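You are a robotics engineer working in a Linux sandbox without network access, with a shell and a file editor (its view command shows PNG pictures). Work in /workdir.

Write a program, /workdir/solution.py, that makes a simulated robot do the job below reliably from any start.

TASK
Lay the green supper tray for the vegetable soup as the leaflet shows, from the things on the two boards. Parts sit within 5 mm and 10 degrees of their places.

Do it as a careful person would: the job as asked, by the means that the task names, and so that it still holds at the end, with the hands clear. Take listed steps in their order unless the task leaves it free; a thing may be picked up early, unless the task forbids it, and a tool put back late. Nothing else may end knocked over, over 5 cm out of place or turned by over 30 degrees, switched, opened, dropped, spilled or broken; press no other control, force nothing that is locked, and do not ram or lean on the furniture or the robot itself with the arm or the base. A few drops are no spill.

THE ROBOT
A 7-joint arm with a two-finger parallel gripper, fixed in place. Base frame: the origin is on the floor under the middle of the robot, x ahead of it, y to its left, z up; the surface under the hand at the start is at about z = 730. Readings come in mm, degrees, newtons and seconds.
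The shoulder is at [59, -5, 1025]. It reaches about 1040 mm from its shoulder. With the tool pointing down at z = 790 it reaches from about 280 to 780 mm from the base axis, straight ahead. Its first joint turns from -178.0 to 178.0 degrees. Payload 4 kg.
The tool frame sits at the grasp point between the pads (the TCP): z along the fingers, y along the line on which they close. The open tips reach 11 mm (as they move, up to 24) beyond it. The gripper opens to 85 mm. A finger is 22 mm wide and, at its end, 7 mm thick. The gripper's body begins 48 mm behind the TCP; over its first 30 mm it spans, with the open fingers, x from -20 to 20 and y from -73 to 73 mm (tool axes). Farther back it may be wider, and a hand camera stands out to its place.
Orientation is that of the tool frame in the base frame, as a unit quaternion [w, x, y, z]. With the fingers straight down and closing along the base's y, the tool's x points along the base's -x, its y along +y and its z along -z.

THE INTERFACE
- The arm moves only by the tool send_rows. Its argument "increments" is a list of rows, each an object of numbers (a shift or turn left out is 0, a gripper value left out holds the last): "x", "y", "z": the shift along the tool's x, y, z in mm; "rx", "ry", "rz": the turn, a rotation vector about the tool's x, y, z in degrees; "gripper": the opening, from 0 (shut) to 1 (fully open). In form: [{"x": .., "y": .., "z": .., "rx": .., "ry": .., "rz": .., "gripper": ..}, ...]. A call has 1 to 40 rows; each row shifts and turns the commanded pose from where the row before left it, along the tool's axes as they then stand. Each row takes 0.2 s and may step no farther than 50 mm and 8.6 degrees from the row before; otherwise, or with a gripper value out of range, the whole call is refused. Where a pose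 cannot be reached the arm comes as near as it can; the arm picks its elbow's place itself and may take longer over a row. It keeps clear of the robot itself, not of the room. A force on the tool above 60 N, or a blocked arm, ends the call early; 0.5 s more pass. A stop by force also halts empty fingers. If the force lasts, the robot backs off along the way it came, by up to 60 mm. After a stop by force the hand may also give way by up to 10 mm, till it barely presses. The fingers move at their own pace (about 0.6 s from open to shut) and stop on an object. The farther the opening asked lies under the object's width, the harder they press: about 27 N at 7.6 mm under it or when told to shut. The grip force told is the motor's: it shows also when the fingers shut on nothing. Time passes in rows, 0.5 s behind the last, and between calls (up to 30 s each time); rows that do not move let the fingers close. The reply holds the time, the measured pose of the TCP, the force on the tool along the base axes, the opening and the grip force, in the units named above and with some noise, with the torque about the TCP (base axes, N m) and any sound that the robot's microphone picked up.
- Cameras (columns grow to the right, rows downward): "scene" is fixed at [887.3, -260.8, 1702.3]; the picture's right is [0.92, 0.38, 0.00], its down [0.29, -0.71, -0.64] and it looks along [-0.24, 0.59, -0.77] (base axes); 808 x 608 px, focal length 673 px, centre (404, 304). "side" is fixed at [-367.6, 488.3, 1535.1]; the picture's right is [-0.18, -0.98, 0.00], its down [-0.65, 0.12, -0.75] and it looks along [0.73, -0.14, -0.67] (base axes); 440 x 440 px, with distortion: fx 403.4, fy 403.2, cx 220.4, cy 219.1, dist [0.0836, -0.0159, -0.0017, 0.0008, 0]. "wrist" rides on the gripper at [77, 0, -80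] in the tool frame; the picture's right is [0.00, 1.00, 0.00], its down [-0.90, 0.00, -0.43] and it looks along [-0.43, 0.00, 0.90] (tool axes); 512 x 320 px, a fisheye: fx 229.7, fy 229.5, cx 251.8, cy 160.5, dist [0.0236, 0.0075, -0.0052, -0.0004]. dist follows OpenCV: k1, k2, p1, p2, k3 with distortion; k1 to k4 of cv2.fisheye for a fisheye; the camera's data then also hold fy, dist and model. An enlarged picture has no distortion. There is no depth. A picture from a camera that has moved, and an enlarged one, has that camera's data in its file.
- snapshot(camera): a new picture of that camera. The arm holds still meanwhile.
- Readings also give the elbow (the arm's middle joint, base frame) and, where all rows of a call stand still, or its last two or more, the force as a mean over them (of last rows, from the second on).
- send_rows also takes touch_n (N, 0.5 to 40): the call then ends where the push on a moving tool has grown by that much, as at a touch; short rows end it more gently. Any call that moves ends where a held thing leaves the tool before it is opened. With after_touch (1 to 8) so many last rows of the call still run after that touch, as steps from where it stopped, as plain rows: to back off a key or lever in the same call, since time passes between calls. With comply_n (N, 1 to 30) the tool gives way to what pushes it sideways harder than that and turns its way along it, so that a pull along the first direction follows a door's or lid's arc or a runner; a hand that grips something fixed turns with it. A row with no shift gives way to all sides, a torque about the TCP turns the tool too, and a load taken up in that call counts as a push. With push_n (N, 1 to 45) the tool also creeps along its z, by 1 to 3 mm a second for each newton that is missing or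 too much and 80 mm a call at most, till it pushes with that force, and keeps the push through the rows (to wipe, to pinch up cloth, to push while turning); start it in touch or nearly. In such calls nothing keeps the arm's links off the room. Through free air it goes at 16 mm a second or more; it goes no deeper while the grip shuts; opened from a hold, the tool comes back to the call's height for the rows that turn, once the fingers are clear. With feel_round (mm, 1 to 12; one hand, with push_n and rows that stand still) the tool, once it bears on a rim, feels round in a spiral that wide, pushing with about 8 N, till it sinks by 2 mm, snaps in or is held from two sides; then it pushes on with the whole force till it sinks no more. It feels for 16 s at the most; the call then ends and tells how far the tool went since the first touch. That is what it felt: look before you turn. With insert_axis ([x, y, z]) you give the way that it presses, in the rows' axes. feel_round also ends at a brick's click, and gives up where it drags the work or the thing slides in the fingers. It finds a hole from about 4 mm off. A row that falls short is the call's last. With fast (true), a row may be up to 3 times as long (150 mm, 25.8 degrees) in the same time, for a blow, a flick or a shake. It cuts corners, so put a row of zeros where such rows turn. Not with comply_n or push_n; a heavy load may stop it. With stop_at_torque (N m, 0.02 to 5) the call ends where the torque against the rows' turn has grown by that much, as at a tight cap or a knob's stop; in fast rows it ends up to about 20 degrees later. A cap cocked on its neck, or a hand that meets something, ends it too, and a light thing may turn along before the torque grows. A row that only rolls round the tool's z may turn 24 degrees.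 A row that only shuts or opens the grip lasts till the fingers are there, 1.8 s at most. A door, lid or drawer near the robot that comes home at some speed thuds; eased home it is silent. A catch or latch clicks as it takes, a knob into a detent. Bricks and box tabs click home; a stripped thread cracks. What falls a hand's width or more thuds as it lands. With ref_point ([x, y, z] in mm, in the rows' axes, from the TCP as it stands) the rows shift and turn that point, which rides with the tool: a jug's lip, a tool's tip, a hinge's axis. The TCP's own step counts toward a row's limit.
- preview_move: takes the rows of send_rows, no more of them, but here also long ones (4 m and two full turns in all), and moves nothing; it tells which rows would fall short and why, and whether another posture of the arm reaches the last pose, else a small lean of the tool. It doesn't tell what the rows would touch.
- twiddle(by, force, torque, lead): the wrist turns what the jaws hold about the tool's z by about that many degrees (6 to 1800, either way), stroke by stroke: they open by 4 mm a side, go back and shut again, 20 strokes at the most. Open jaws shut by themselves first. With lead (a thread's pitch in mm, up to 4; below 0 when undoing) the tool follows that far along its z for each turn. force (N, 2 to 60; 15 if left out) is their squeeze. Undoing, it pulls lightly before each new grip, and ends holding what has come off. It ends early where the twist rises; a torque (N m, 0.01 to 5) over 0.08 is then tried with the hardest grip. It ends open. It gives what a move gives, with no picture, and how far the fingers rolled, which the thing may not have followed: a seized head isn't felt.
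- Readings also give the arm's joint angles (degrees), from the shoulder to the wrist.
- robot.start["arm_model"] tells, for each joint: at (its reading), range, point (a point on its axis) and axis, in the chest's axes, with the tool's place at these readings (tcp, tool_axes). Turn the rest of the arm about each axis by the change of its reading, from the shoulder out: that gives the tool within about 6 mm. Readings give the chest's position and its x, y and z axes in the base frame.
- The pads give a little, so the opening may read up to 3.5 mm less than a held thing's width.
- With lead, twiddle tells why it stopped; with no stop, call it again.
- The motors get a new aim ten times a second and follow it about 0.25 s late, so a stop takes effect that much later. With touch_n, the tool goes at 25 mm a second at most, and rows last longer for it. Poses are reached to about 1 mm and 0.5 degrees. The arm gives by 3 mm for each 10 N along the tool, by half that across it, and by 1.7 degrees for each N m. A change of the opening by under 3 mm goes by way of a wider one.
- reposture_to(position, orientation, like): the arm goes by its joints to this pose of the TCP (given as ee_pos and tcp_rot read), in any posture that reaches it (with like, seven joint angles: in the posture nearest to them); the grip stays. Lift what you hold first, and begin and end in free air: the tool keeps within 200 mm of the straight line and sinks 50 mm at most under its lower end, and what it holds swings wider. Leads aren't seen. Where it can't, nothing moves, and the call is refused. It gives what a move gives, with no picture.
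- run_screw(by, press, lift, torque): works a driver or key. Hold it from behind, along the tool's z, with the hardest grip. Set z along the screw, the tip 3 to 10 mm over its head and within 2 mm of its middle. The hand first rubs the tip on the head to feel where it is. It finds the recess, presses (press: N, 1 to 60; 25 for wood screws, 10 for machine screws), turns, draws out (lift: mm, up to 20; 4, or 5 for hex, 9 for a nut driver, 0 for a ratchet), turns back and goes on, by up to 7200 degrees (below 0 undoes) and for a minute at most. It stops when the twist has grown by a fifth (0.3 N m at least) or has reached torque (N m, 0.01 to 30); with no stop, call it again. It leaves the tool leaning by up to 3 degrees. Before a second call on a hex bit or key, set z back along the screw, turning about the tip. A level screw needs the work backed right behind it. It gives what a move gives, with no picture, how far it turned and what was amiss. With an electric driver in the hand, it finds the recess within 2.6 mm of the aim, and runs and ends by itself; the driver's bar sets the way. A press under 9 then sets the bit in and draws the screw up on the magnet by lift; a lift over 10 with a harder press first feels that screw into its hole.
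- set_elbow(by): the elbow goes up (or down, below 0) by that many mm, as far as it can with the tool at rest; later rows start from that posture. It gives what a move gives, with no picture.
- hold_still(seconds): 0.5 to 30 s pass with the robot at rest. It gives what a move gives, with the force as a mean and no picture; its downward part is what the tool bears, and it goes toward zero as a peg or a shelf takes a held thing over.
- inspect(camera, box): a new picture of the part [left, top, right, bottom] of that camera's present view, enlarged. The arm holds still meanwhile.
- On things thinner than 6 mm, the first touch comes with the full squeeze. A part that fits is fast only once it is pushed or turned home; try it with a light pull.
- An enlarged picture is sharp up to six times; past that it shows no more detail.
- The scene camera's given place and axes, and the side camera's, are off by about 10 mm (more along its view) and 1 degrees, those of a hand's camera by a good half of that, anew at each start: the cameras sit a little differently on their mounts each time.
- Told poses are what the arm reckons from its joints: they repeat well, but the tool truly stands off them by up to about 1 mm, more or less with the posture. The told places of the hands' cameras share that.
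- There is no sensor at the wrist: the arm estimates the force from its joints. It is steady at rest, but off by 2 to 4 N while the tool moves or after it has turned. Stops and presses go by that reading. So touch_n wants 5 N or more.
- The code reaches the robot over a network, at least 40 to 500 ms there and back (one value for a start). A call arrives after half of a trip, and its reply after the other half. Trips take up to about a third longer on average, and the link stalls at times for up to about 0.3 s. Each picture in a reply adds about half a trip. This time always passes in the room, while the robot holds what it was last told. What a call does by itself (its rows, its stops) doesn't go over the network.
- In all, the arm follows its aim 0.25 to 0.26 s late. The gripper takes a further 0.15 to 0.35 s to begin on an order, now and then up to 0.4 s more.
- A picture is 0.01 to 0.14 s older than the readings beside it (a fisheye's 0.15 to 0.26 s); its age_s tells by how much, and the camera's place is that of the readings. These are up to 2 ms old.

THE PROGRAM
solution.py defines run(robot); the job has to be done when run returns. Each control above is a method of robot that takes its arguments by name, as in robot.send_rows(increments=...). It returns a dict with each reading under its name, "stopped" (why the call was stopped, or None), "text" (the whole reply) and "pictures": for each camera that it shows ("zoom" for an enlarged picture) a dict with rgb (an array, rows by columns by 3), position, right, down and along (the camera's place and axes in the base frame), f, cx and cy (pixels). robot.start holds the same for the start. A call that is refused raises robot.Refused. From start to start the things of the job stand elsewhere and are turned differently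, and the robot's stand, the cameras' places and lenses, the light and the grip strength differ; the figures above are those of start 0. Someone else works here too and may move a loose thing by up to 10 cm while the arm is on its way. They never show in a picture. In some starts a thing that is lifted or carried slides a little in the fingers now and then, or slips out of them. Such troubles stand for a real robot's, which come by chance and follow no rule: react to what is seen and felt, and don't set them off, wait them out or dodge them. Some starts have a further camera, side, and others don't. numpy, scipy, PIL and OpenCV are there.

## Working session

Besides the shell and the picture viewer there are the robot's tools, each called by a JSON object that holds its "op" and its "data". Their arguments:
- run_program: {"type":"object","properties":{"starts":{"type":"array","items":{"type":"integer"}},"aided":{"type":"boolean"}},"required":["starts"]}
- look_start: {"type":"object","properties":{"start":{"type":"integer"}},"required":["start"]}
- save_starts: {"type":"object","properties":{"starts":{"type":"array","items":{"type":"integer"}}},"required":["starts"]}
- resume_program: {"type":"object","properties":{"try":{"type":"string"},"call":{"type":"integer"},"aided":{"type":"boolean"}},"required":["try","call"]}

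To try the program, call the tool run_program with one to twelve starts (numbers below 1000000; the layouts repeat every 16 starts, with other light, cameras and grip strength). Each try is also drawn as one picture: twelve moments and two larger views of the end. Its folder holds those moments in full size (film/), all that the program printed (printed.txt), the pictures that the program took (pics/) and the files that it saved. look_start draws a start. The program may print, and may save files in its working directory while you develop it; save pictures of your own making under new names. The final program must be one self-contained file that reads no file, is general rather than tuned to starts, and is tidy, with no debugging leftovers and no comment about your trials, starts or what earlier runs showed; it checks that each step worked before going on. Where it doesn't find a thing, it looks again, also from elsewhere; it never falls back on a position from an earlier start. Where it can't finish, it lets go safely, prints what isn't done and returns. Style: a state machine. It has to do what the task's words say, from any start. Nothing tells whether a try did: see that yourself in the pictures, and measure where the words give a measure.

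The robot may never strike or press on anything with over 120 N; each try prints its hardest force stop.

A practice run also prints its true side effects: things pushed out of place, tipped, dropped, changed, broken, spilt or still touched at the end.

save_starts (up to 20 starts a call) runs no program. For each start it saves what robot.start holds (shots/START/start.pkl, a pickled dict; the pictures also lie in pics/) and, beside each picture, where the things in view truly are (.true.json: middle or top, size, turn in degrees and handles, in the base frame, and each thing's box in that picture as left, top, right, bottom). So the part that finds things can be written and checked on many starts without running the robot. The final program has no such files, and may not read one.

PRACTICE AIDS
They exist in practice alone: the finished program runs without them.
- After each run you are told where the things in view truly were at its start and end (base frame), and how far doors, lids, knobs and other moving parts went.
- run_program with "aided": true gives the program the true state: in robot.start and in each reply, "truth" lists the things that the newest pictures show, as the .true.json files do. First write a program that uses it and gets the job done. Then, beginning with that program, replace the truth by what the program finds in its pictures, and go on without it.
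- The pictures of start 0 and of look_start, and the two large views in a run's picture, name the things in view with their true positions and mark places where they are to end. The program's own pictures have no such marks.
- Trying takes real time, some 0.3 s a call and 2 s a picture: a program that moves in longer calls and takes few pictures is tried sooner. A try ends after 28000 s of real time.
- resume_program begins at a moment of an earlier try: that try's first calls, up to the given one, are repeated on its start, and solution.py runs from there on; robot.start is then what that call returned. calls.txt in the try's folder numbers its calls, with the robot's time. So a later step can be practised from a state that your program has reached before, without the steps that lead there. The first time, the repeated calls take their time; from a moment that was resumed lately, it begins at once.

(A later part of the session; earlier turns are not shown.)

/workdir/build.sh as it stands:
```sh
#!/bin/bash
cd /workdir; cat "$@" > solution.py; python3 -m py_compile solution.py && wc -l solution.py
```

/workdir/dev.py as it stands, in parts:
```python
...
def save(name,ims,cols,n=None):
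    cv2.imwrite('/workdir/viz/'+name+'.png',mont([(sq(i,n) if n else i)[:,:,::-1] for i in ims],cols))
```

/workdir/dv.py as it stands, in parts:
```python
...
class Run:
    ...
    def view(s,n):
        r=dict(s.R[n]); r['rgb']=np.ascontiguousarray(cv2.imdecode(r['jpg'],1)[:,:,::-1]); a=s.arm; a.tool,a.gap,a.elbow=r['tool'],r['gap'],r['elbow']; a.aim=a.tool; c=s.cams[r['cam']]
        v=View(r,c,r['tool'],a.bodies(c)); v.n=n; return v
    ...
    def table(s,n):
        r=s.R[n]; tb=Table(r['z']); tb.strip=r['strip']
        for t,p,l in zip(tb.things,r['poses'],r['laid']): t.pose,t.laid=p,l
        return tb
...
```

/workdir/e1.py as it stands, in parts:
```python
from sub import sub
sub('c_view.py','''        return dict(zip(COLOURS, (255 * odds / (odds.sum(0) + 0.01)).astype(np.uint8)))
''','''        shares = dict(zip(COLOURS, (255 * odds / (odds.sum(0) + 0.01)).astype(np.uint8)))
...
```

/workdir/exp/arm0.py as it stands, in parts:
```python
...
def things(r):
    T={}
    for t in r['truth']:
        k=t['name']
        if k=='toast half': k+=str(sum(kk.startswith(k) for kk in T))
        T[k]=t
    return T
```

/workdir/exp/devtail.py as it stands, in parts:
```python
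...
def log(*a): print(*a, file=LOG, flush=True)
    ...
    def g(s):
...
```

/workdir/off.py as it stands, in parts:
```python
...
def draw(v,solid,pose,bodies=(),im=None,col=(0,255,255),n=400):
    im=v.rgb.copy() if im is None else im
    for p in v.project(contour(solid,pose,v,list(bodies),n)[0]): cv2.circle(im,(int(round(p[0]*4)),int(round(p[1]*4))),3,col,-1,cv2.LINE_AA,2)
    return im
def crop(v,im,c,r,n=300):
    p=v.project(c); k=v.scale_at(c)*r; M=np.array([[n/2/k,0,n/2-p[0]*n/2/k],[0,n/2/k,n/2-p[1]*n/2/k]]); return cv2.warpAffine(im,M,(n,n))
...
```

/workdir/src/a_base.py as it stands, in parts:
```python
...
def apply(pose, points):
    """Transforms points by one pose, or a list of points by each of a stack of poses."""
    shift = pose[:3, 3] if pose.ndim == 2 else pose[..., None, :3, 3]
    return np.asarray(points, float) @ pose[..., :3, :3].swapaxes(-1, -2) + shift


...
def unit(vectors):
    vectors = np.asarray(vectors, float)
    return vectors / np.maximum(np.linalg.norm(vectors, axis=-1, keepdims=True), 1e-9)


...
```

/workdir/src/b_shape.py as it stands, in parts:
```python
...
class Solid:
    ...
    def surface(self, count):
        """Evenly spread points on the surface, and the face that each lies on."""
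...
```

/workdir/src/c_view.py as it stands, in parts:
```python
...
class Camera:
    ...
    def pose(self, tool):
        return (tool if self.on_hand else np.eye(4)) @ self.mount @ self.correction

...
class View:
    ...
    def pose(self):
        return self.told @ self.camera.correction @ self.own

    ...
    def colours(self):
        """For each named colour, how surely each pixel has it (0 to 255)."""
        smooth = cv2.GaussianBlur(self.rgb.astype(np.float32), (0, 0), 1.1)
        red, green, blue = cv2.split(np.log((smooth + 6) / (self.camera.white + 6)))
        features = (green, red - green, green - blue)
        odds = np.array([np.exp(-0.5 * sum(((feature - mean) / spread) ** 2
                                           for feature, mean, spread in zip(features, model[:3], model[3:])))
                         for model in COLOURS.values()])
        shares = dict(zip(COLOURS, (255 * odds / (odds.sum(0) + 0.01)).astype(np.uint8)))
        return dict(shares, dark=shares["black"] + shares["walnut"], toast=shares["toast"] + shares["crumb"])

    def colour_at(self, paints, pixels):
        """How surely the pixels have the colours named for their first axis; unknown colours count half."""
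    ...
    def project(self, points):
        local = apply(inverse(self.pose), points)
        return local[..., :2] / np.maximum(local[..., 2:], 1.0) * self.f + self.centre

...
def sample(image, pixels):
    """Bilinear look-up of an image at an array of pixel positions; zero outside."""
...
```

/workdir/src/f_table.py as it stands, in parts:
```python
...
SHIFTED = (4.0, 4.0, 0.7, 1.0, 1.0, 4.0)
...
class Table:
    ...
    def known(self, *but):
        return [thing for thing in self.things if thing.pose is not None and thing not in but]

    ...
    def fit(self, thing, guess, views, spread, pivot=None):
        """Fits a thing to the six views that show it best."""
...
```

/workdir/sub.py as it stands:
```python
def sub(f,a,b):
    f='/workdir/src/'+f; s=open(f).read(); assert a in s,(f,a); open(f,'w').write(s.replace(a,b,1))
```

{"op": "resume_program", "data": {"try": "021_start103", "call": 487, "aided": true}}

```text
start 103: the program ran to its end; ended at 962 s after 86 calls; force stops 0; side effects: none; picture: runs/025_start103/film.png
truly, at the start (base frame, mm): green supper tray middle [512.0, 234.0, 738.0], turned -45.0 degrees; cruet block middle [850.0, 93.0, 750.0], turned 148.0 degrees; olive oil cruet middle [701.0, 48.0, 797.0], turned 92.0 degrees; salt pot middle [621.0, -47.0, 761.0], turned 82.0 degrees; pepper pot middle [810.0, 251.0, 760.0], turned -122.0 degrees; almond oil cruet middle [643.0, 26.0, 797.0], turned -133.0 degrees; yellow saucer middle [194.0, 643.0, 746.0], turned 124.0 degrees; yellow bowl middle [370.0, 487.0, 766.0], turned -34.0 degrees; toast rack middle [310.0, 397.0, 754.0], turned 56.0 degrees; toast half middle [746.0, -100.0, 768.0], turned -45.0 degrees; toast half middle [771.0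, -74.0, 768.0], turned -45.0 degrees; toast half middle [797.0, -49.0, 768.0], turned -45.0 degrees; yellow spoon middle [200.0, 468.0, 750.0], turned -34.0 degrees; beech board middle [751.0, 16.0, 742.0], turned -45.0 degrees
truly, at the end (base frame, mm): green supper tray middle [513.0, 234.0, 738.0], turned -45.0 degrees; cruet block middle [560.0, 283.0, 747.0], turned 135.0 degrees; olive oil cruet middle [509.0, 335.0, 798.0], turned 133.0 degrees; salt pot middle [543.0, 301.0, 770.0], turned 115.0 degrees; pepper pot middle [577.0, 264.0, 770.0], turned -71.0 degrees; almond oil cruet middle [613.0, 230.0, 798.0], turned -113.0 degrees; yellow saucer middle [432.0, 270.0, 744.0], turned 134.0 degrees; yellow bowl middle [432.0, 270.0, 765.0], turned -57.0 degrees; toast rack middle [561.0, 143.0, 749.0], turned 136.0 degrees; toast half middle [542.0, 125.0, 769.0], turned -45.0 degrees; toast half middle [561.0, 143.0, 769.0], turned -45.0 degrees; toast half middle [577.0, 161.0, 769.0], turned -44.0 degrees; yellow spoon middle [496.0, 198.0, 745.0], turned -135.0 degrees; soup spoon middle [638.0, 486.0, 768.0], turned -48.0 degrees; bread slice middle [746.0, 402.0, 769.0]; bread plate middle [728.0, 397.0, 749.0], turned -45.0 degrees
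The tray is laid.
real 155 {'search': 1, 'inspect': 2, 'grasp': 2, 'release': 2, 'review': 1}
```

{"op": "resume_program", "data": {"try": "021_start102", "call": 375, "aided": true}}

```text
start 102: the program ran to its end; ended at 926 s after 70 calls; force stops 0; side effects: none; picture: runs/026_start102/film.png
truly, at the start (base frame, mm): green supper tray middle [482.0, 279.0, 738.0], turned -43.0 degrees; cruet block middle [745.0, 122.0, 752.0], turned -45.0 degrees; olive oil cruet middle [793.0, 302.0, 788.0], turned 5.0 degrees; salt pot middle [634.0, 65.0, 769.0], turned 15.0 degrees; pepper pot middle [611.0, -20.0, 760.0], turned -15.0 degrees; almond oil cruet middle [839.0, -86.0, 788.0], turned 46.0 degrees; yellow saucer middle [206.0, 658.0, 749.0], turned -32.0 degrees; yellow bowl middle [405.0, 603.0, 757.0], turned -165.0 degrees; toast rack middle [219.0, 418.0, 754.0], turned 136.0 degrees; toast half middle [708.0, -60.0, 768.0], turned -45.0 degrees; toast half middle [734.0, -35.0, 768.0], turned -45.0 degrees; toast half middle [759.0, -10.0, 768.0], turned -45.0 degrees; yellow spoon middle [150.0, 515.0, 750.0], turned -52.0 degrees; beech board middle [713.0, 55.0, 742.0], turned -45.0 degrees
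truly, at the end (base frame, mm): green supper tray middle [482.0, 279.0, 738.0], turned -43.0 degrees; cruet block middle [530.0, 330.0, 747.0], turned -43.0 degrees; olive oil cruet middle [478.0, 380.0, 798.0], turned 86.0 degrees; salt pot middle [512.0, 346.0, 770.0], turned 46.0 degrees; pepper pot middle [547.0, 312.0, 770.0], turned 25.0 degrees; almond oil cruet middle [583.0, 280.0, 798.0], turned -135.0 degrees; yellow saucer middle [400.0, 312.0, 744.0], turned -20.0 degrees; yellow bowl middle [399.0, 313.0, 765.0], turned 156.0 degrees; toast rack middle [533.0, 190.0, 749.0], turned 137.0 degrees; toast half middle [615.0, 154.0, 770.0], turned 119.0 degrees; toast half middle [734.0, -35.0, 768.0], turned -45.0 degrees; toast half middle [759.0, -10.0, 768.0], turned -45.0 degrees; yellow spoon middle [150.0, 515.0, 750.0], turned -52.0 degrees; beech board middle [713.0, 55.0, 742.0], turned -45.0 degrees; bread slice middle [710.0, 438.0, 769.0]; bread slice middle [742.0, 422.0, 759.0]
Not done, as the toast could not be put in its place: toast, toast, toast, spoon.
real 538 {'search': 1, 'inspect': 9}
```

```bash
cd /workdir && grep -n "=> \|  search \|fit toast" runs/026_start102/log.txt | head -30 | cut -c1-210
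```

```text
10:      search toast sup 0.38 fill 0.53 seen 5.0 [187.7   2.7  39.9] tilt 170
16:      fit toast rack 1.5 5 sup 0.42 fill 0.57 seen 4.9 moved [-0.3  0.5  0.4] [-0.1  0.1  0.1]
17:      fit toast 1.5 5 sup 0.55 fill 0.69 seen 4.7 moved [ 0.  -0.6 -0.2] [ 0.2 -0.1 -0.1]
18:      fit toast 1.5 5 sup 0.47 fill 0.62 seen 4.8 moved [ 0.2 -0.9 -0.4] [-0.4  0.5 -0.1]
19:  => search CHOOSE cpu 1.6  
21:  => choose INSPECT cpu 0.0  
27:      fit toast 3.0 3 sup 0.33 fill 0.52 seen 3.0 moved [ 0.2  0.1 -0. ] [-0.3  0.   0. ]
28:      search toast sup 0.23 fill 0.54 seen 3.0 [185.2   4.8  37.9] tilt 0
34:      fit toast rack 1.5 3 sup 0.46 fill 0.73 seen 3.0 moved [0.2 0.6 0.3] [-0.   0.1  0. ]
35:      fit toast 1.5 3 sup 0.58 fill 0.74 seen 1.8 moved [ 1.3 -1.1 -0. ] [-0.  -0.  -0.3]
36:  => inspect APPROACH cpu 39.2 cost 5.1 lean 37 strain 0.0 at [192.5   3.9  68.1] tilt 170 grip [-24.   0.  20.] ASIDE [-245.1   38.1   55.4] 90 TRUE err [ 0.8  0.3 -0. ] yaw 0.4 tilt 171
41:      fit toast 4.0 1 sup 0.32 fill 0.13 seen 1.0 moved [0.  0.3 0.1] [ 0.   0.  -0.2]
42:  => approach INSPECT cpu 0.1  TRUE err [ 0.8  0.3 -0. ] yaw 0.4 tilt 171
48:      fit toast 3.0 3 sup 0.33 fill 0.52 seen 3.0 moved [-0.6 -0.4  0.3] [-0.  0.  0.]
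49:      search toast sup 0.28 fill 0.51 seen 3.0 [186.    2.9  44.7] tilt 8
55:      fit toast rack 1.5 3 sup 0.46 fill 0.73 seen 3.0 moved [-0.1  0.1  0.3] [-0.1  0.1 -0.1]
56:      fit toast 1.5 3 sup 0.52 fill 0.72 seen 1.7 moved [ 0.3 -1.3  0. ] [-0.1  0.  -0.5]
57:  => inspect APPROACH cpu 40.1 cost 5.1 lean 37 strain 0.0 at [192.3   3.3  68.4] tilt 170 grip [-24.   0.  20.] ASIDE [-245.1   38.1   55.4] 90 TRUE err [ 0.3 -0.1  0.2] yaw 0.4 tilt 171
62:      fit toast 4.0 1 sup 0.33 fill 0.17 seen 1.0 moved [0.3 0.1 0.1] [ 0.1  0.  -0.2]
63:  => approach INSPECT cpu 0.1  TRUE err [ 0.3 -0.1  0.2] yaw 0.4 tilt 171
69:      fit toast 3.0 3 sup 0.33 fill 0.52 seen 3.0 moved [ 0.4  0.2 -0.3] [ 0.  0. -0.]
70:      search toast sup 0.25 fill 0.54 seen 3.0 [186.2   4.2  38. ] tilt 0
76:      fit toast rack 1.5 3 sup 0.47 fill 0.73 seen 3.0 moved [0.3 0.2 0.3] [-0.1  0.1 -0. ]
77:      fit toast 1.5 3 sup 0.57 fill 0.72 seen 1.8 moved [ 0.5 -0.5 -0.1] [-0.  -0.1 -0.3]
78:  => inspect APPROACH cpu 42.1 cost 5.1 lean 37 strain 0.0 at [192.5   3.7  68.1] tilt 170 grip [-24.   0.  20.] ASIDE [-245.1   38.1   55.4] 90 TRUE err [ 0.7  0.1 -0. ] yaw 0.4 tilt 171
83:      fit toast 4.0 1 sup 0.32 fill 0.13 seen 1.0 moved [-0.3  0.1  0.1] [ 0.   0.  -0.2]
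84:  => approach INSPECT cpu 0.1  TRUE err [ 0.7  0.1 -0. ] yaw 0.4 tilt 171
90:      fit toast 3.0 3 sup 0.33 fill 0.52 seen 3.0 moved [ 0.1  0.1 -0.1] [-0.1 -0.  -0. ]
91:      search toast sup 0.24 fill 0.54 seen 3.0 [185.5   4.6  38. ] tilt 0
97:      fit toast rack 1.5 3 sup 0.47 fill 0.74 seen 3.0 moved [0.4 0.3 0.2] [-0.1  0.1 -0. ]
```

```bash
cd /workdir && python3 - <<'EOF'
from dv import *
r=Run('026_start102'); ns=[n for n,R in enumerate(r.R) if R['state']=='approach'][:1]+[n for n,R in enumerate(r.R) if R['state']=='inspect'][:2]
ims=[]
for n in ns:
    v=r.view(n); tb=r.table(ns[0]); t=tb.things[r.R[n]['part']]
    ims.append(crop(v,draw(v,t.solid,t.pose,n=120),t.centre,65,330))
    pts,f=t.solid.surface(400); P=apply(t.pose,pts); ok=((unit(v.eye-P)*(t.solid.normals[f]@t.pose[:3,:3].T)).sum(1)>.2); px=v.project(P[ok])
    rgb=sample(cv2.GaussianBlur(v.rgb,(0,0),1.1),px).astype(float); L=np.log((rgb+6)/(v.camera.white+6)); F=np.c_[L[:,1],L[:,0]-L[:,1],L[:,1]-L[:,2]]
    print(n,np.percentile(F,[15,50,85],axis=0).round(2).tolist(),{k:int(sample(c,px).mean()) for k,c in v.colours.items() if sample(c,px).mean()>12})
save('t',ims,3,330)
EOF
```

```text
8 [[-0.85, 0.04, 0.41], [-0.55, 0.08, 0.47], [-0.12, 0.1, 0.52]] {'wood': 24, 'walnut': 23, 'toast': 41, 'yellow': 14, 'oil': 105, 'green': 16, 'crumb': 31, 'dark': 23}
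5 [[-0.63, 0.03, 0.4], [-0.08, 0.06, 0.45], [0.0, 0.09, 0.52]] {'toast': 36, 'yellow': 12, 'oil': 147, 'green': 21, 'crumb': 33}
6 [[-0.49, 0.09, 0.47], [-0.29, 0.15, 0.57], [-0.11, 0.18, 0.63]] {'wood': 12, 'toast': 165, 'yellow': 34, 'oil': 26, 'crumb': 72}
```

View /workdir/viz/t.png

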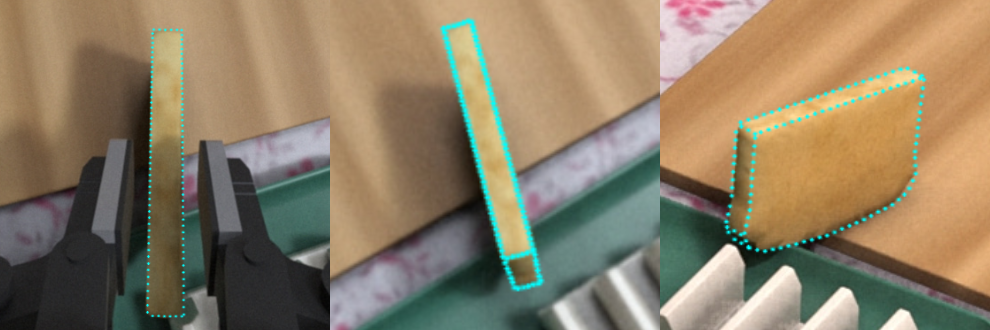

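```bash
cd /workdir && python3 - <<'EOF'
from sub import sub
sub('c_view.py', """        return dict(shares, dark=shares["black"] + shares["walnut"], toast=shares["toast"] + shares["crumb"])
""", """        return dict(shares, dark=shares["black"] + shares["walnut"],
                    toast=shares["toast"] + shares["crumb"] + shares["oil"] // 2)
""")
EOF
python3 - <<'EOF'
from dv import *
r=Run('026_start102')
for n in [n for n,R in enumerate(r.R) if R['state']=='approach'][:3]:
    tb=r.table(n); t=tb.things[r.R[n]['part']]; g=tb.fit(t,t.pose,[r.view(n)],SHIFTED); print(n,round(g.support,2),round(g.fill,2),round(g.merit,2))
EOF
python3 det4.py 16 19 21 26 | cut -c1-150; ./b.sh exp/devtail.py exp/resume2.py
```

```text
8 0.44 0.37 0.33
12 0.47 0.4 0.38
16 0.45 0.37 0.33
16 True [ -0. -14.] -44 2,0 3,0 1,0 1,0 1,0 0,0 1,0 1,0 1,0 1,0 1,0 1,0 1,0 1,0 1,0 [-328, 327] 19
19 True [ 5. -8.] -46 1,0 2,0 1,0 0,0 1,0 1,0 0,0 1,0 1,0 1,0 1,0 1,0 1,0 0,0 1,0 [-322, 336] 19
21 True [-5.  9.] -48 3,1 4,0 2,0 2,0 3,0 4,0 3,0 2,0 2,0 2,0 2,0 2,0 3,1 2,1 3,0 [-346, 329] 19
26 True [-5. 10.] -91 1,0 2,0 0,0 0,0 1,0 1,0 0,0 1,0 0,0 0,0 0,0 0,0 0,0 1,0 1,0 [-339, 324] 19
1887 solution.py
```

{"op": "resume_program", "data": {"try": "021_start102", "call": 375, "aided": true}}

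```text
start 102: the program ran to its end; ended at 1318 s after 500 calls; force stops 0; side effects: none; picture: runs/027_start102/film.png
truly, at the start (base frame, mm): green supper tray middle [482.0, 279.0, 738.0], turned -43.0 degrees; cruet block middle [745.0, 122.0, 752.0], turned -45.0 degrees; olive oil cruet middle [793.0, 302.0, 788.0], turned 5.0 degrees; salt pot middle [634.0, 65.0, 769.0], turned 15.0 degrees; pepper pot middle [611.0, -20.0, 760.0], turned -15.0 degrees; almond oil cruet middle [839.0, -86.0, 788.0], turned 46.0 degrees; yellow saucer middle [206.0, 658.0, 749.0], turned -32.0 degrees; yellow bowl middle [405.0, 603.0, 757.0], turned -165.0 degrees; toast rack middle [219.0, 418.0, 754.0], turned 136.0 degrees; toast half middle [708.0, -60.0, 768.0], turned -45.0 degrees; toast half middle [734.0, -35.0, 768.0], turned -45.0 degrees; toast half middle [759.0, -10.0, 768.0], turned -45.0 degrees; yellow spoon middle [150.0, 515.0, 750.0], turned -52.0 degrees; beech board middle [713.0, 55.0, 742.0], turned -45.0 degrees
truly, at the end (base frame, mm): green supper tray middle [482.0, 279.0, 738.0], turned -43.0 degrees; cruet block middle [530.0, 330.0, 747.0], turned -43.0 degrees; olive oil cruet middle [478.0, 380.0, 798.0], turned 86.0 degrees; salt pot middle [512.0, 346.0, 770.0], turned 46.0 degrees; pepper pot middle [547.0, 312.0, 770.0], turned 25.0 degrees; almond oil cruet middle [583.0, 281.0, 798.0], turned -135.0 degrees; yellow saucer middle [400.0, 312.0, 744.0], turned -20.0 degrees; yellow bowl middle [399.0, 313.0, 765.0], turned 156.0 degrees; toast rack middle [525.0, 182.0, 749.0], turned 133.0 degrees; toast half middle [545.0, 199.0, 769.0], turned 133.0 degrees; toast half middle [523.0, 183.0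, 769.0], turned -47.0 degrees; toast half middle [507.0, 164.0, 769.0], turned -47.0 degrees; yellow spoon middle [467.0, 243.0, 745.0], turned -133.0 degrees; soup spoon middle [980.0, 88.0, 741.0], turned 37.0 degrees; beech board middle [713.0, 55.0, 742.0], turned -45.0 degrees; leaflet middle [1094.0, 248.0, 863.0], turned -45.0 degrees
Not done, as the toast rack was not found within reach: toast rack, toast, toast, toast.
real 992 {'search': 10, 'inspect': 16, 'grasp': 7, 'put_back': 2, 'release': 4, 'review': 1}
```

```bash
cd /workdir; grep -n "=> \|  search toast rack\|stopped" runs/027_start102/log.txt | grep -v "choose INS\|carry ALIGN\|grasp LIFT\|lower REL\|release VER\|approach GRASP" | head -52 | sed 's/stopped in row.*//; s/cpu [0-9.]* //; s/TRUE err/T/g' | cut -c1-185
```

```text
19:  => search CHOOSE  
37:  => inspect APPROACH cost 0.1 lean 8 strain 0.0 at [182.6   1.6  16.5] tilt 8 grip [ 0.  0. 36.] T [-0.1  1.   5. ] yaw 0.4 tilt 171
61:  => lift CARRY hold change [-1.2  0.2 -0.4] [ 0.5 -0.5 -0.1] support  T [ 0.8 -0.1  6.7] yaw 0.4 tilt 171
79:  => align ALIGN hold change [-1.6  0.2  0.6] [ 0.1 -0.2  0.1] support T [-0.2 -1.1 -1. ] yaw -0.3 tilt 0 T [ 0.2 -0.6  5.5] yaw -0.1 tilt 177
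94:  => align LOWER hold change [-1.5  0.3  0.4] [ 0.1 -0.3  0.1] support T [ 0.1 -0.7 -1. ] yaw -0.2 tilt 0 T [-0.6 -0.   4.8] yaw -0.2 tilt 178
96:    f 15 t565.5 z 77 err [ 0.   0.6 13. ] [-0.  -0.2 -0. ] F [-0.6, -0.8, -1.2] gap 10.9 j [-24  23  51  96] {'touch_n': 6} 
98:  => lower ALIGN  
113:  => align LOWER hold change [-1.5  0.4  0.6] [ 0.1 -0.3  0.1] support T [-0.2 -0.5 -1. ] yaw -0.1 tilt 0 T [0.4 0.6 5.2] yaw -0.2 tilt 177
115:    f 15 t573.0 z 77 err [ 0.   0.2 12.8] [0.1 0.  0.1] F [0.5, 0.0, 2.4] gap 10.9 j [-25  23  52  96] {'touch_n': 6} 
117:  => lower ALIGN  
131:  => align LOWER hold change [-1.6  0.2  0.6] [ 0.1 -0.3  0.1] support T [ 0.1 -0.8 -1. ] yaw -0.1 tilt 0 T [0.  0.1 5.9] yaw -0.2 tilt 177
133:    f 15 t579.6 z 77 err [-0.3  0.4 12.7] [-0.3  0.1 -0.2] F [0.1, -0.5, -0.2] gap 10.9 j [-25  23  51  96] {'touch_n': 6} 
135:  => lower ALIGN  
149:  => align LOWER hold change [-1.7  0.   0.7] [ 0.1 -0.4  0.1] support T [-0.1 -1.  -1. ] yaw -0.1 tilt 0 T [-0.3  0.5  5.7] yaw -0.3 tilt 178
151:    f 15 t586.5 z 77 err [-0.1 -0.1 12.7] [0.2 0.1 0.1] F [0.2, -0.8, -0.3] gap 10.9 j [-25  23  52  96] {'touch_n': 6} 
153:  => lower PUT_BACK  
156:    f 14 t593.4 z 78 err [-0.   0.1  6.1] [-0.2 -0.2 -0.2] F [-0.5, -1.9, 2.4] gap 10.9 j [-23  16  67  96] {'touch_n': 7} 
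159:  => put_back INSPECT  
175:  => inspect APPROACH cost 0.1 lean 8 strain 0.0 at [182.7   1.3  16.5] tilt 8 grip [ 0.  0. 36.] T [-0.4  1.8  5. ] yaw 0.8 tilt 171
199:  => lift CARRY hold change [-0.2  0.2  0.1] [ 0.2 -0.3  0.1] support  T [ 0.6 -0.6  3.5] yaw 0.6 tilt 171
217:  => align ALIGN hold change [-0.2  0.3  0.4] [-0.1 -0.1  0.1] support T [-0.1 -1.2 -0.9] yaw -0.2 tilt 0 T [ 0.9 -0.6  3.2] yaw -0.2 tilt 180
231:  => align LOWER hold change [-0.5  0.2  0.2] [-0.1 -0.2  0.2] support T [ 0.2 -0.7 -1. ] yaw -0.2 tilt 0 T [ 0.8 -0.4  3.9] yaw -0.3 tilt 180
233:    f 15 t622.2 z 75 err [ 0.1  0.  11. ] [-0.3 -0.   0.1] F [0.9, 0.8, 1.5] gap 10.9 j [-25  24  52  96] {'touch_n': 6} 
258:  => verify CHOOSE offset [1.8 0.2] [1.6 0.8 0.2] T [-0.2 -0.1 -0.9] yaw -0.1 tilt 175
269:  => inspect APPROACH cost 1.0 lean 15 strain 0.1 at [404.5 -14.7   8.8] tilt 0 grip [ 0.   0.  38.8] T [ 0.2  0.6 -0.3] yaw 0.1 tilt 0
290:  => lift CARRY hold change [-0.7  0.7 -0.4] [-0.4  0.1 -0.1] support  T [ 0.4 -0.4 -0.6] yaw 0.1 tilt 0
303:      search toast rack sup 0.40 fill 0.54 seen 2.0 [104.3 -28.7  18.3] tilt 0
306:  => align ALIGN hold change [-0.5  0.6 -0.4] [-0.4 -0.4 -0.2] support T [ 0.7 -0.3 -0.6] yaw -0.2 tilt 0 T [ 0.2 -0.2 -0.9] yaw -0.3 tilt 0
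316:      search toast rack sup 0.39 fill 0.46 seen 1.8 [104.6 -28.6  18.4] tilt 0
318:  => align LOWER hold change [-0.5  0.5 -0.6] [-0.3 -0.2  0.1] support T [ 1.  -0.4 -0.5] yaw -0.3 tilt 0 T [ 0.4 -0.2 -0.8] yaw 0.6 tilt 0
320:    f 15 t659.8 z 72 err [-0.6 -0.2  6.2] [-0.3 -0.   0.3] F [1.0, -0.5, -1.1] gap 10.9 j [-14  39  40  75] {'touch_n': 6} 
335:      search toast rack sup 0.37 fill 0.56 seen 1.7 [103.8 -28.8  18.3] tilt 0
346:  => verify CHOOSE offset [1.1 0.6] [-0.5  0.9 -0.1] T [ 0.2  0.3 -0.9] yaw 0.1 tilt 0
356:  => inspect APPROACH cost 2.9 lean 15 strain 0.0 at [405.1 -50.5   8.9] tilt 0 grip [ 0.  -0.  53.3] T [ 0.7 -0.4 -0.3] yaw 0.2 tilt 0
377:  => lift CARRY hold change [-0.4 -0.3 -0.1] [-0.4 -0.3 -0.1] support  T [ 1.4  0.  -0.2] yaw 0.1 tilt 1
392:  => align ALIGN hold change [-0.2 -0.1 -0.3] [-0.7 -0.2 -0.1] support T [ 0.5  0.1 -0.5] yaw -0.3 tilt 0 T [ 0.7 -0.5 -0.2] yaw -0.0 tilt 1
402:      search toast rack sup 0.38 fill 0.33 seen 1.2 [103.8 -28.7  18.3] tilt 0
404:  => align LOWER hold change [-0.1  0.  -0.4] [-0.5 -0.1 -0.1] support T [ 0.5 -0.1 -0.6] yaw -0.3 tilt 0 T [ 1.3 -0.6 -0.4] yaw -0.0 tilt 1
406:    f 15 t699.5 z 87 err [-0.4  1.3  6.8] [-0.3  0.1  0.1] F [0.1, -2.4, 0.0] gap 10.9 j [ 25  -3  38 -70] {'touch_n': 6} 
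422:      search toast rack sup 0.33 fill 0.37 seen 1.1 [103.9 -28.7  18.2] tilt 0
434:  => verify CHOOSE offset [1.4 0.6] [-1.3 -0.1  0. ] T [ 0.4  0.8 -0.9] yaw 0.2 tilt 0
444:  => inspect APPROACH cost 3.9 lean 0 strain 0.1 at [-397.6  -60.9    9. ] tilt 0 grip [46.   0.   1.2] T [ 1.7 -0.4  2.4] yaw -0.3 tilt 23
466:  => lift CARRY hold change [-1.  -0.6  0.4] [-0.   0.2 -0.5] support  T [ 0.7 -0.6  3.3] yaw -1.0 tilt 23
479:  => align ALIGN hold change [-1.2 -0.8 -0.5] [-0.3  0.7 -0.7] support T [ 0.7  1.3 -0.8] yaw -0.2 tilt 0 T [-0.6 -1.6  3.5] yaw 0.2 tilt 23
490:  => align LOWER hold change [-1.  -0.6 -0. ] [ 0.1  0.7 -0.7] support T [ 0.7  1.3 -0.8] yaw -0.2 tilt 0 T [-0.6 -1.1  3.3] yaw -0.3 tilt 23
492:    f 7 t742.4 z 31 err [0.5 0.8 7.5] [-0.1  0.1  0. ] F [-0.4, -1.7, 1.5] gap 15.2 j [ 0  1 31 16] {'touch_n': 6} 
518:      search toast rack sup 0.29 fill 0.27 seen 1.1 [103.9 -26.9  18. ] tilt 0
522:  => verify CHOOSE offset [2.1 0.2] [-2.   0.5  0.5] T [-0.7 -0.6  1.8] yaw -0.3 tilt 23
524:  => choose REVIEW  
549:      search toast rack sup 0.27 fill 0.34 seen 1.0 [104.  -28.7  18. ] tilt 0
583:      search toast rack sup 0.29 fill 0.28 seen 2.4 [103.9 -28.8  17.9] tilt 0
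613:      search toast rack sup 0.30 fill 0.36 seen 2.0 [104.3 -28.8  17.4] tilt 0
```

```bash
cd /workdir && awk 'NR>520' runs/027_start102/log.txt | grep -n "=> \|  search \|stopped\|fit toast rack" | grep -v "choose INS\|carry ALIGN\|grasp LIFT\|lower REL\|release VER\|approach GRASP" | head -44 | sed 's/stopped in row.*//; s/cpu [0-9.]* //; s/TRUE err/T/g' | cut -c1-175; python3 - <<'EOF'
from dv import *
r=Run('027_start102'); ns=[n for n,R in enumerate(r.R) if R['state']=='review']; ims=[]
for n in [n for n in ns if r.R[n]['cam']=='wrist']+ns[1:3]:
    v=r.view(n); tb=r.table(n); t=tb.things[10]
    ims.append(crop(v,draw(v,t.solid,t.pose,[(o.solid,o.pose) for o in tb.known(t)],n=260),t.centre+(0,0,10),75,300))
save('t',ims,3,300)
print([(t['name'],t['centre'],t['tilt']) for t in [R for R in r.R if R['truth'] and any('toast' in t['name'] for t in R['truth'])][-1]['truth'] if 'toast' in t['name']])
EOF
```

```text
2:  => verify CHOOSE offset [2.1 0.2] [-2.   0.5  0.5] T [-0.7 -0.6  1.8] yaw -0.3 tilt 23
4:  => choose REVIEW  
26:      search bowl sup 0.37 fill 0.84 seen 3.0 [-77.4 -33.3  34.5] tilt 0
27:      fit toast rack 3.0 3 sup 0.29 fill 0.32 seen 1.1 moved [ 1.3  1.2 -1.8] [-1.7  2.5  0. ]
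28:      fit toast rack 1.5 3 sup 0.28 fill 0.34 seen 1.0 moved [-0.2 -0.4  0.1] [-0.   0.   0.1]
29:      search toast rack sup 0.27 fill 0.34 seen 1.0 [104.  -28.7  18. ] tilt 0
32:      search toast sup 0.44 fill 0.53 seen 2.7 [104.6  -2.   38.8] tilt 175
45:      search tray sup 0.40 fill 0.71 seen 2.5 [4.8 0.7 6.4] tilt 0
60:      search bowl sup 0.39 fill 0.84 seen 6.0 [-77.  -33.5  34.9] tilt 0
61:      fit toast rack 3.0 6 sup 0.29 fill 0.30 seen 2.4 moved [-0.6 -0.4  0.1] [-0.1  1.7 -0.1]
62:      fit toast rack 1.5 6 sup 0.29 fill 0.28 seen 2.4 moved [0.7 0.1 0.2] [-0.1  0.1  0.1]
63:      search toast rack sup 0.29 fill 0.28 seen 2.4 [103.9 -28.8  17.9] tilt 0
91:      fit toast rack 3.0 9 sup 0.30 fill 0.39 seen 2.0 moved [-0.3  0.3  0.1] [-1.3  1.7 -0.3]
92:      fit toast rack 1.5 9 sup 0.30 fill 0.36 seen 2.0 moved [0.8 0.3 0.4] [-0.2  0.1  0.1]
93:      search toast rack sup 0.30 fill 0.36 seen 2.0 [104.3 -28.8  17.4] tilt 0
121:      fit toast rack 3.0 12 sup 0.28 fill 0.34 seen 1.9 moved [0.  0.3 0.1] [-0.7  1.9 -0. ]
122:      fit toast rack 1.5 12 sup 0.28 fill 0.32 seen 1.9 moved [0.8 0.2 0.2] [-0.2  0.1  0.2]
123:      search toast rack sup 0.28 fill 0.32 seen 1.9 [104.3 -28.9  17. ] tilt 0
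131:  => review CHOOSE [3.5 0.3] [1.2 0.3] [1.8 0.2] [1.6 0.2] [0.6 0.2] [1.4 0.5] [1.2 0.1] [1.1 0.4] [ 59.1 174.7] [0.8 0.8] [1.6 0.4] [2.9 0.6] 
148:      fit toast rack 1.5 3 sup 0.27 fill 0.30 seen 1.1 moved [0.5 0.7 0.1] [-0.1  0.1  0.2]
149:      fit toast rack 3.0 3 sup 0.32 fill 0.33 seen 1.0 moved [0.3 0.  2.4] [ 0.9  0.1 -0.3]
150:      fit toast rack 1.5 3 sup 0.26 fill 0.30 seen 1.1 moved [0.6 0.2 0.1] [-0.1  0.1  0.6]
151:      search toast rack sup 0.27 fill 0.30 seen 1.1 [104.6 -27.8  16.8] tilt 0
155:  => inspect SEARCH  T [ 0.1  0.5 -0. ] yaw -0.2 tilt 175
165:      search toast sup 0.33 fill 0.47 seen 4.5 [105.4  -2.   40.7] tilt 5
174:      fit toast rack 1.5 5 sup 0.27 fill 0.28 seen 1.5 moved [-0.  -0.   0.2] [-0.1  0.1 -0.2]
175:      fit toast rack 3.0 5 sup 0.28 fill 0.30 seen 1.5 moved [-0.1  0.1  0.4] [-1.   1.4 -0.1]
176:      fit toast rack 1.5 5 sup 0.27 fill 0.28 seen 1.5 moved [0.4 0.3 0.2] [-0.1  0.1  0. ]
177:      search toast rack sup 0.28 fill 0.28 seen 1.5 [104.1 -28.9  17. ] tilt 0
181:  => search CHOOSE  
199:      fit toast rack 1.5 3 sup 0.26 fill 0.20 seen 1.3 moved [ 0.4 -0.1  0.3] [-0.1  0.1 -0.4]
200:      fit toast rack 3.0 3 sup 0.28 fill 0.21 seen 1.3 moved [0.3 0.  1.6] [ 0.1  1.2 -0.3]
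201:      fit toast rack 1.5 3 sup 0.27 fill 0.20 seen 1.3 moved [ 0.6 -0.1  0.3] [-0.1  0.1 -0.1]
202:      search toast rack sup 0.27 fill 0.20 seen 1.3 [104.5 -28.6  17.1] tilt 0
206:  => inspect APPROACH cost 2.2 lean 21 strain 0.0 at [102.1  -1.2  14.4] tilt 6 grip [ 0.  -0.  53.3] T [0.1 0.4 4.1] yaw -0.4 tilt 175
218:    f 2 t859.1 z 92 err [0.8 0.5 0.4] [-0.2  0.  -0.2] F [2.4, 2.6, 1.3] gap 0.0 j [ 18 -32  74 -37]  
221:  => grasp INSPECT  
231:      search toast sup 0.50 fill 0.64 seen 2.4 [101.5 -64.7  38.8] tilt 1
240:      fit toast rack 1.5 3 sup 0.11 fill 0.13 seen 1.5 moved [0.9 0.3 0. ] [ 0.  -0.  -0.8]
241:      fit toast rack 3.0 3 sup 0.33 fill 0.29 seen 1.3 moved [-8.5 -7.3  1.8] [-0.2 -0.3 -3.2]
242:      fit toast rack 3.0 3 sup 0.32 fill 0.30 seen 1.2 moved [-0.2 -0.2 -0. ] [-0.1  0.1 -0.1]
243:      fit toast rack 1.5 3 sup 0.29 fill 0.28 seen 1.3 moved [-0.1  0.   0.3] [-0.1  0.1 -0. ]
244:      fit toast rack 1.5 3 sup 0.11 fill 0.13 seen 1.6 moved [ 1.   0.5 -0. ] [ 0.  -0.  -0.7]
245:      search toast rack sup 0.28 fill 0.28 seen 1.3 [103.3 -40.4  17. ] tilt 0
[('toast rack', [525.0, 182.0, 749.0], 0), ('toast half', [545.0, 199.0, 769.0], 175), ('toast half', [523.0, 183.0, 769.0], 0), ('toast half', [507.0, 164.0, 769.0], 0)]
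```

View /workdir/viz/t.png

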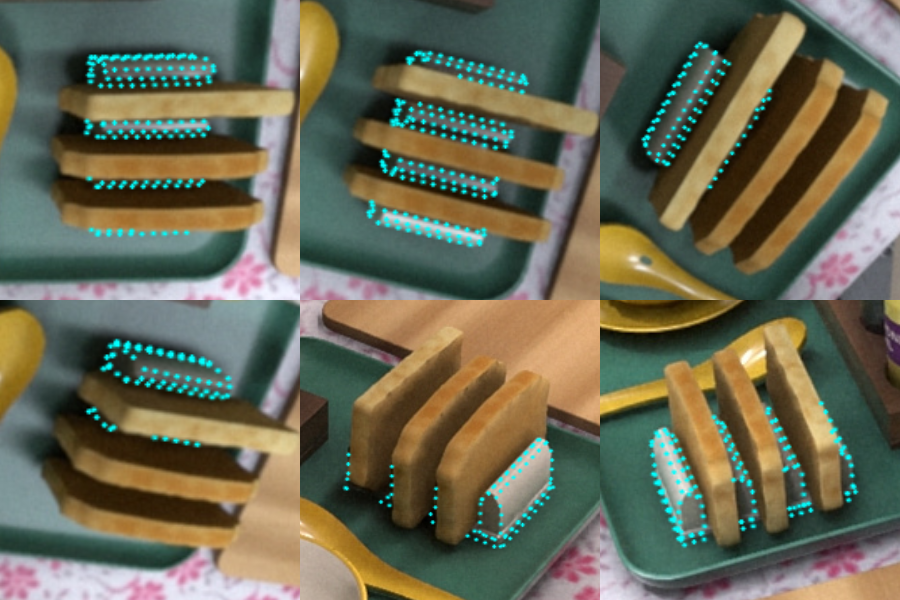

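```bash
cd /workdir && ls && ls src && wc -l src/* && cat b.sh
```

```text
__pycache__
a.py
b.sh
bias.py
bias2.py
build.sh
cal_test.py
col1.py
col2.py
det1.py
det2.py
det3.py
det4.py
dev.py
dv.py
e1.py
e2.py
e3.py
e4.py
e5.py
e6.py
ed.py
ends.txt
ev2.py
ev3.py
exp
fin.py
hand_meas.py
hold_eval.py
lg.sh
lint.py
meas.py
merit.py
mkres.py
mont.py
off.py
pics
plan.py
plan1.py
rng.py
runs
sf1.py
sf2.py
sf3.py
shapefit.py
shots
solution.py
src
src_bak_0400
src_bak_0530
start0
sub.py
t1.py
t2.py
t3.py
t4.py
t5.py
t6.py
tr.py
trayfit.py
trayfit2.py
viz
a_base.py
b_shape.py
c_view.py
d_fit.py
e_models.py
f_table.py
g_arm.py
h_eyes.py
i_plan.py
j_job.py
  122 src/a_base.py
  150 src/b_shape.py
  234 src/c_view.py
  204 src/d_fit.py
  191 src/e_models.py
  229 src/f_table.py
  128 src/g_arm.py
   54 src/h_eyes.py
  122 src/i_plan.py
  360 src/j_job.py
 1794 total
#!/bin/bash
cd /workdir; ./build.sh src/[a-j]_*.py "$@"
```

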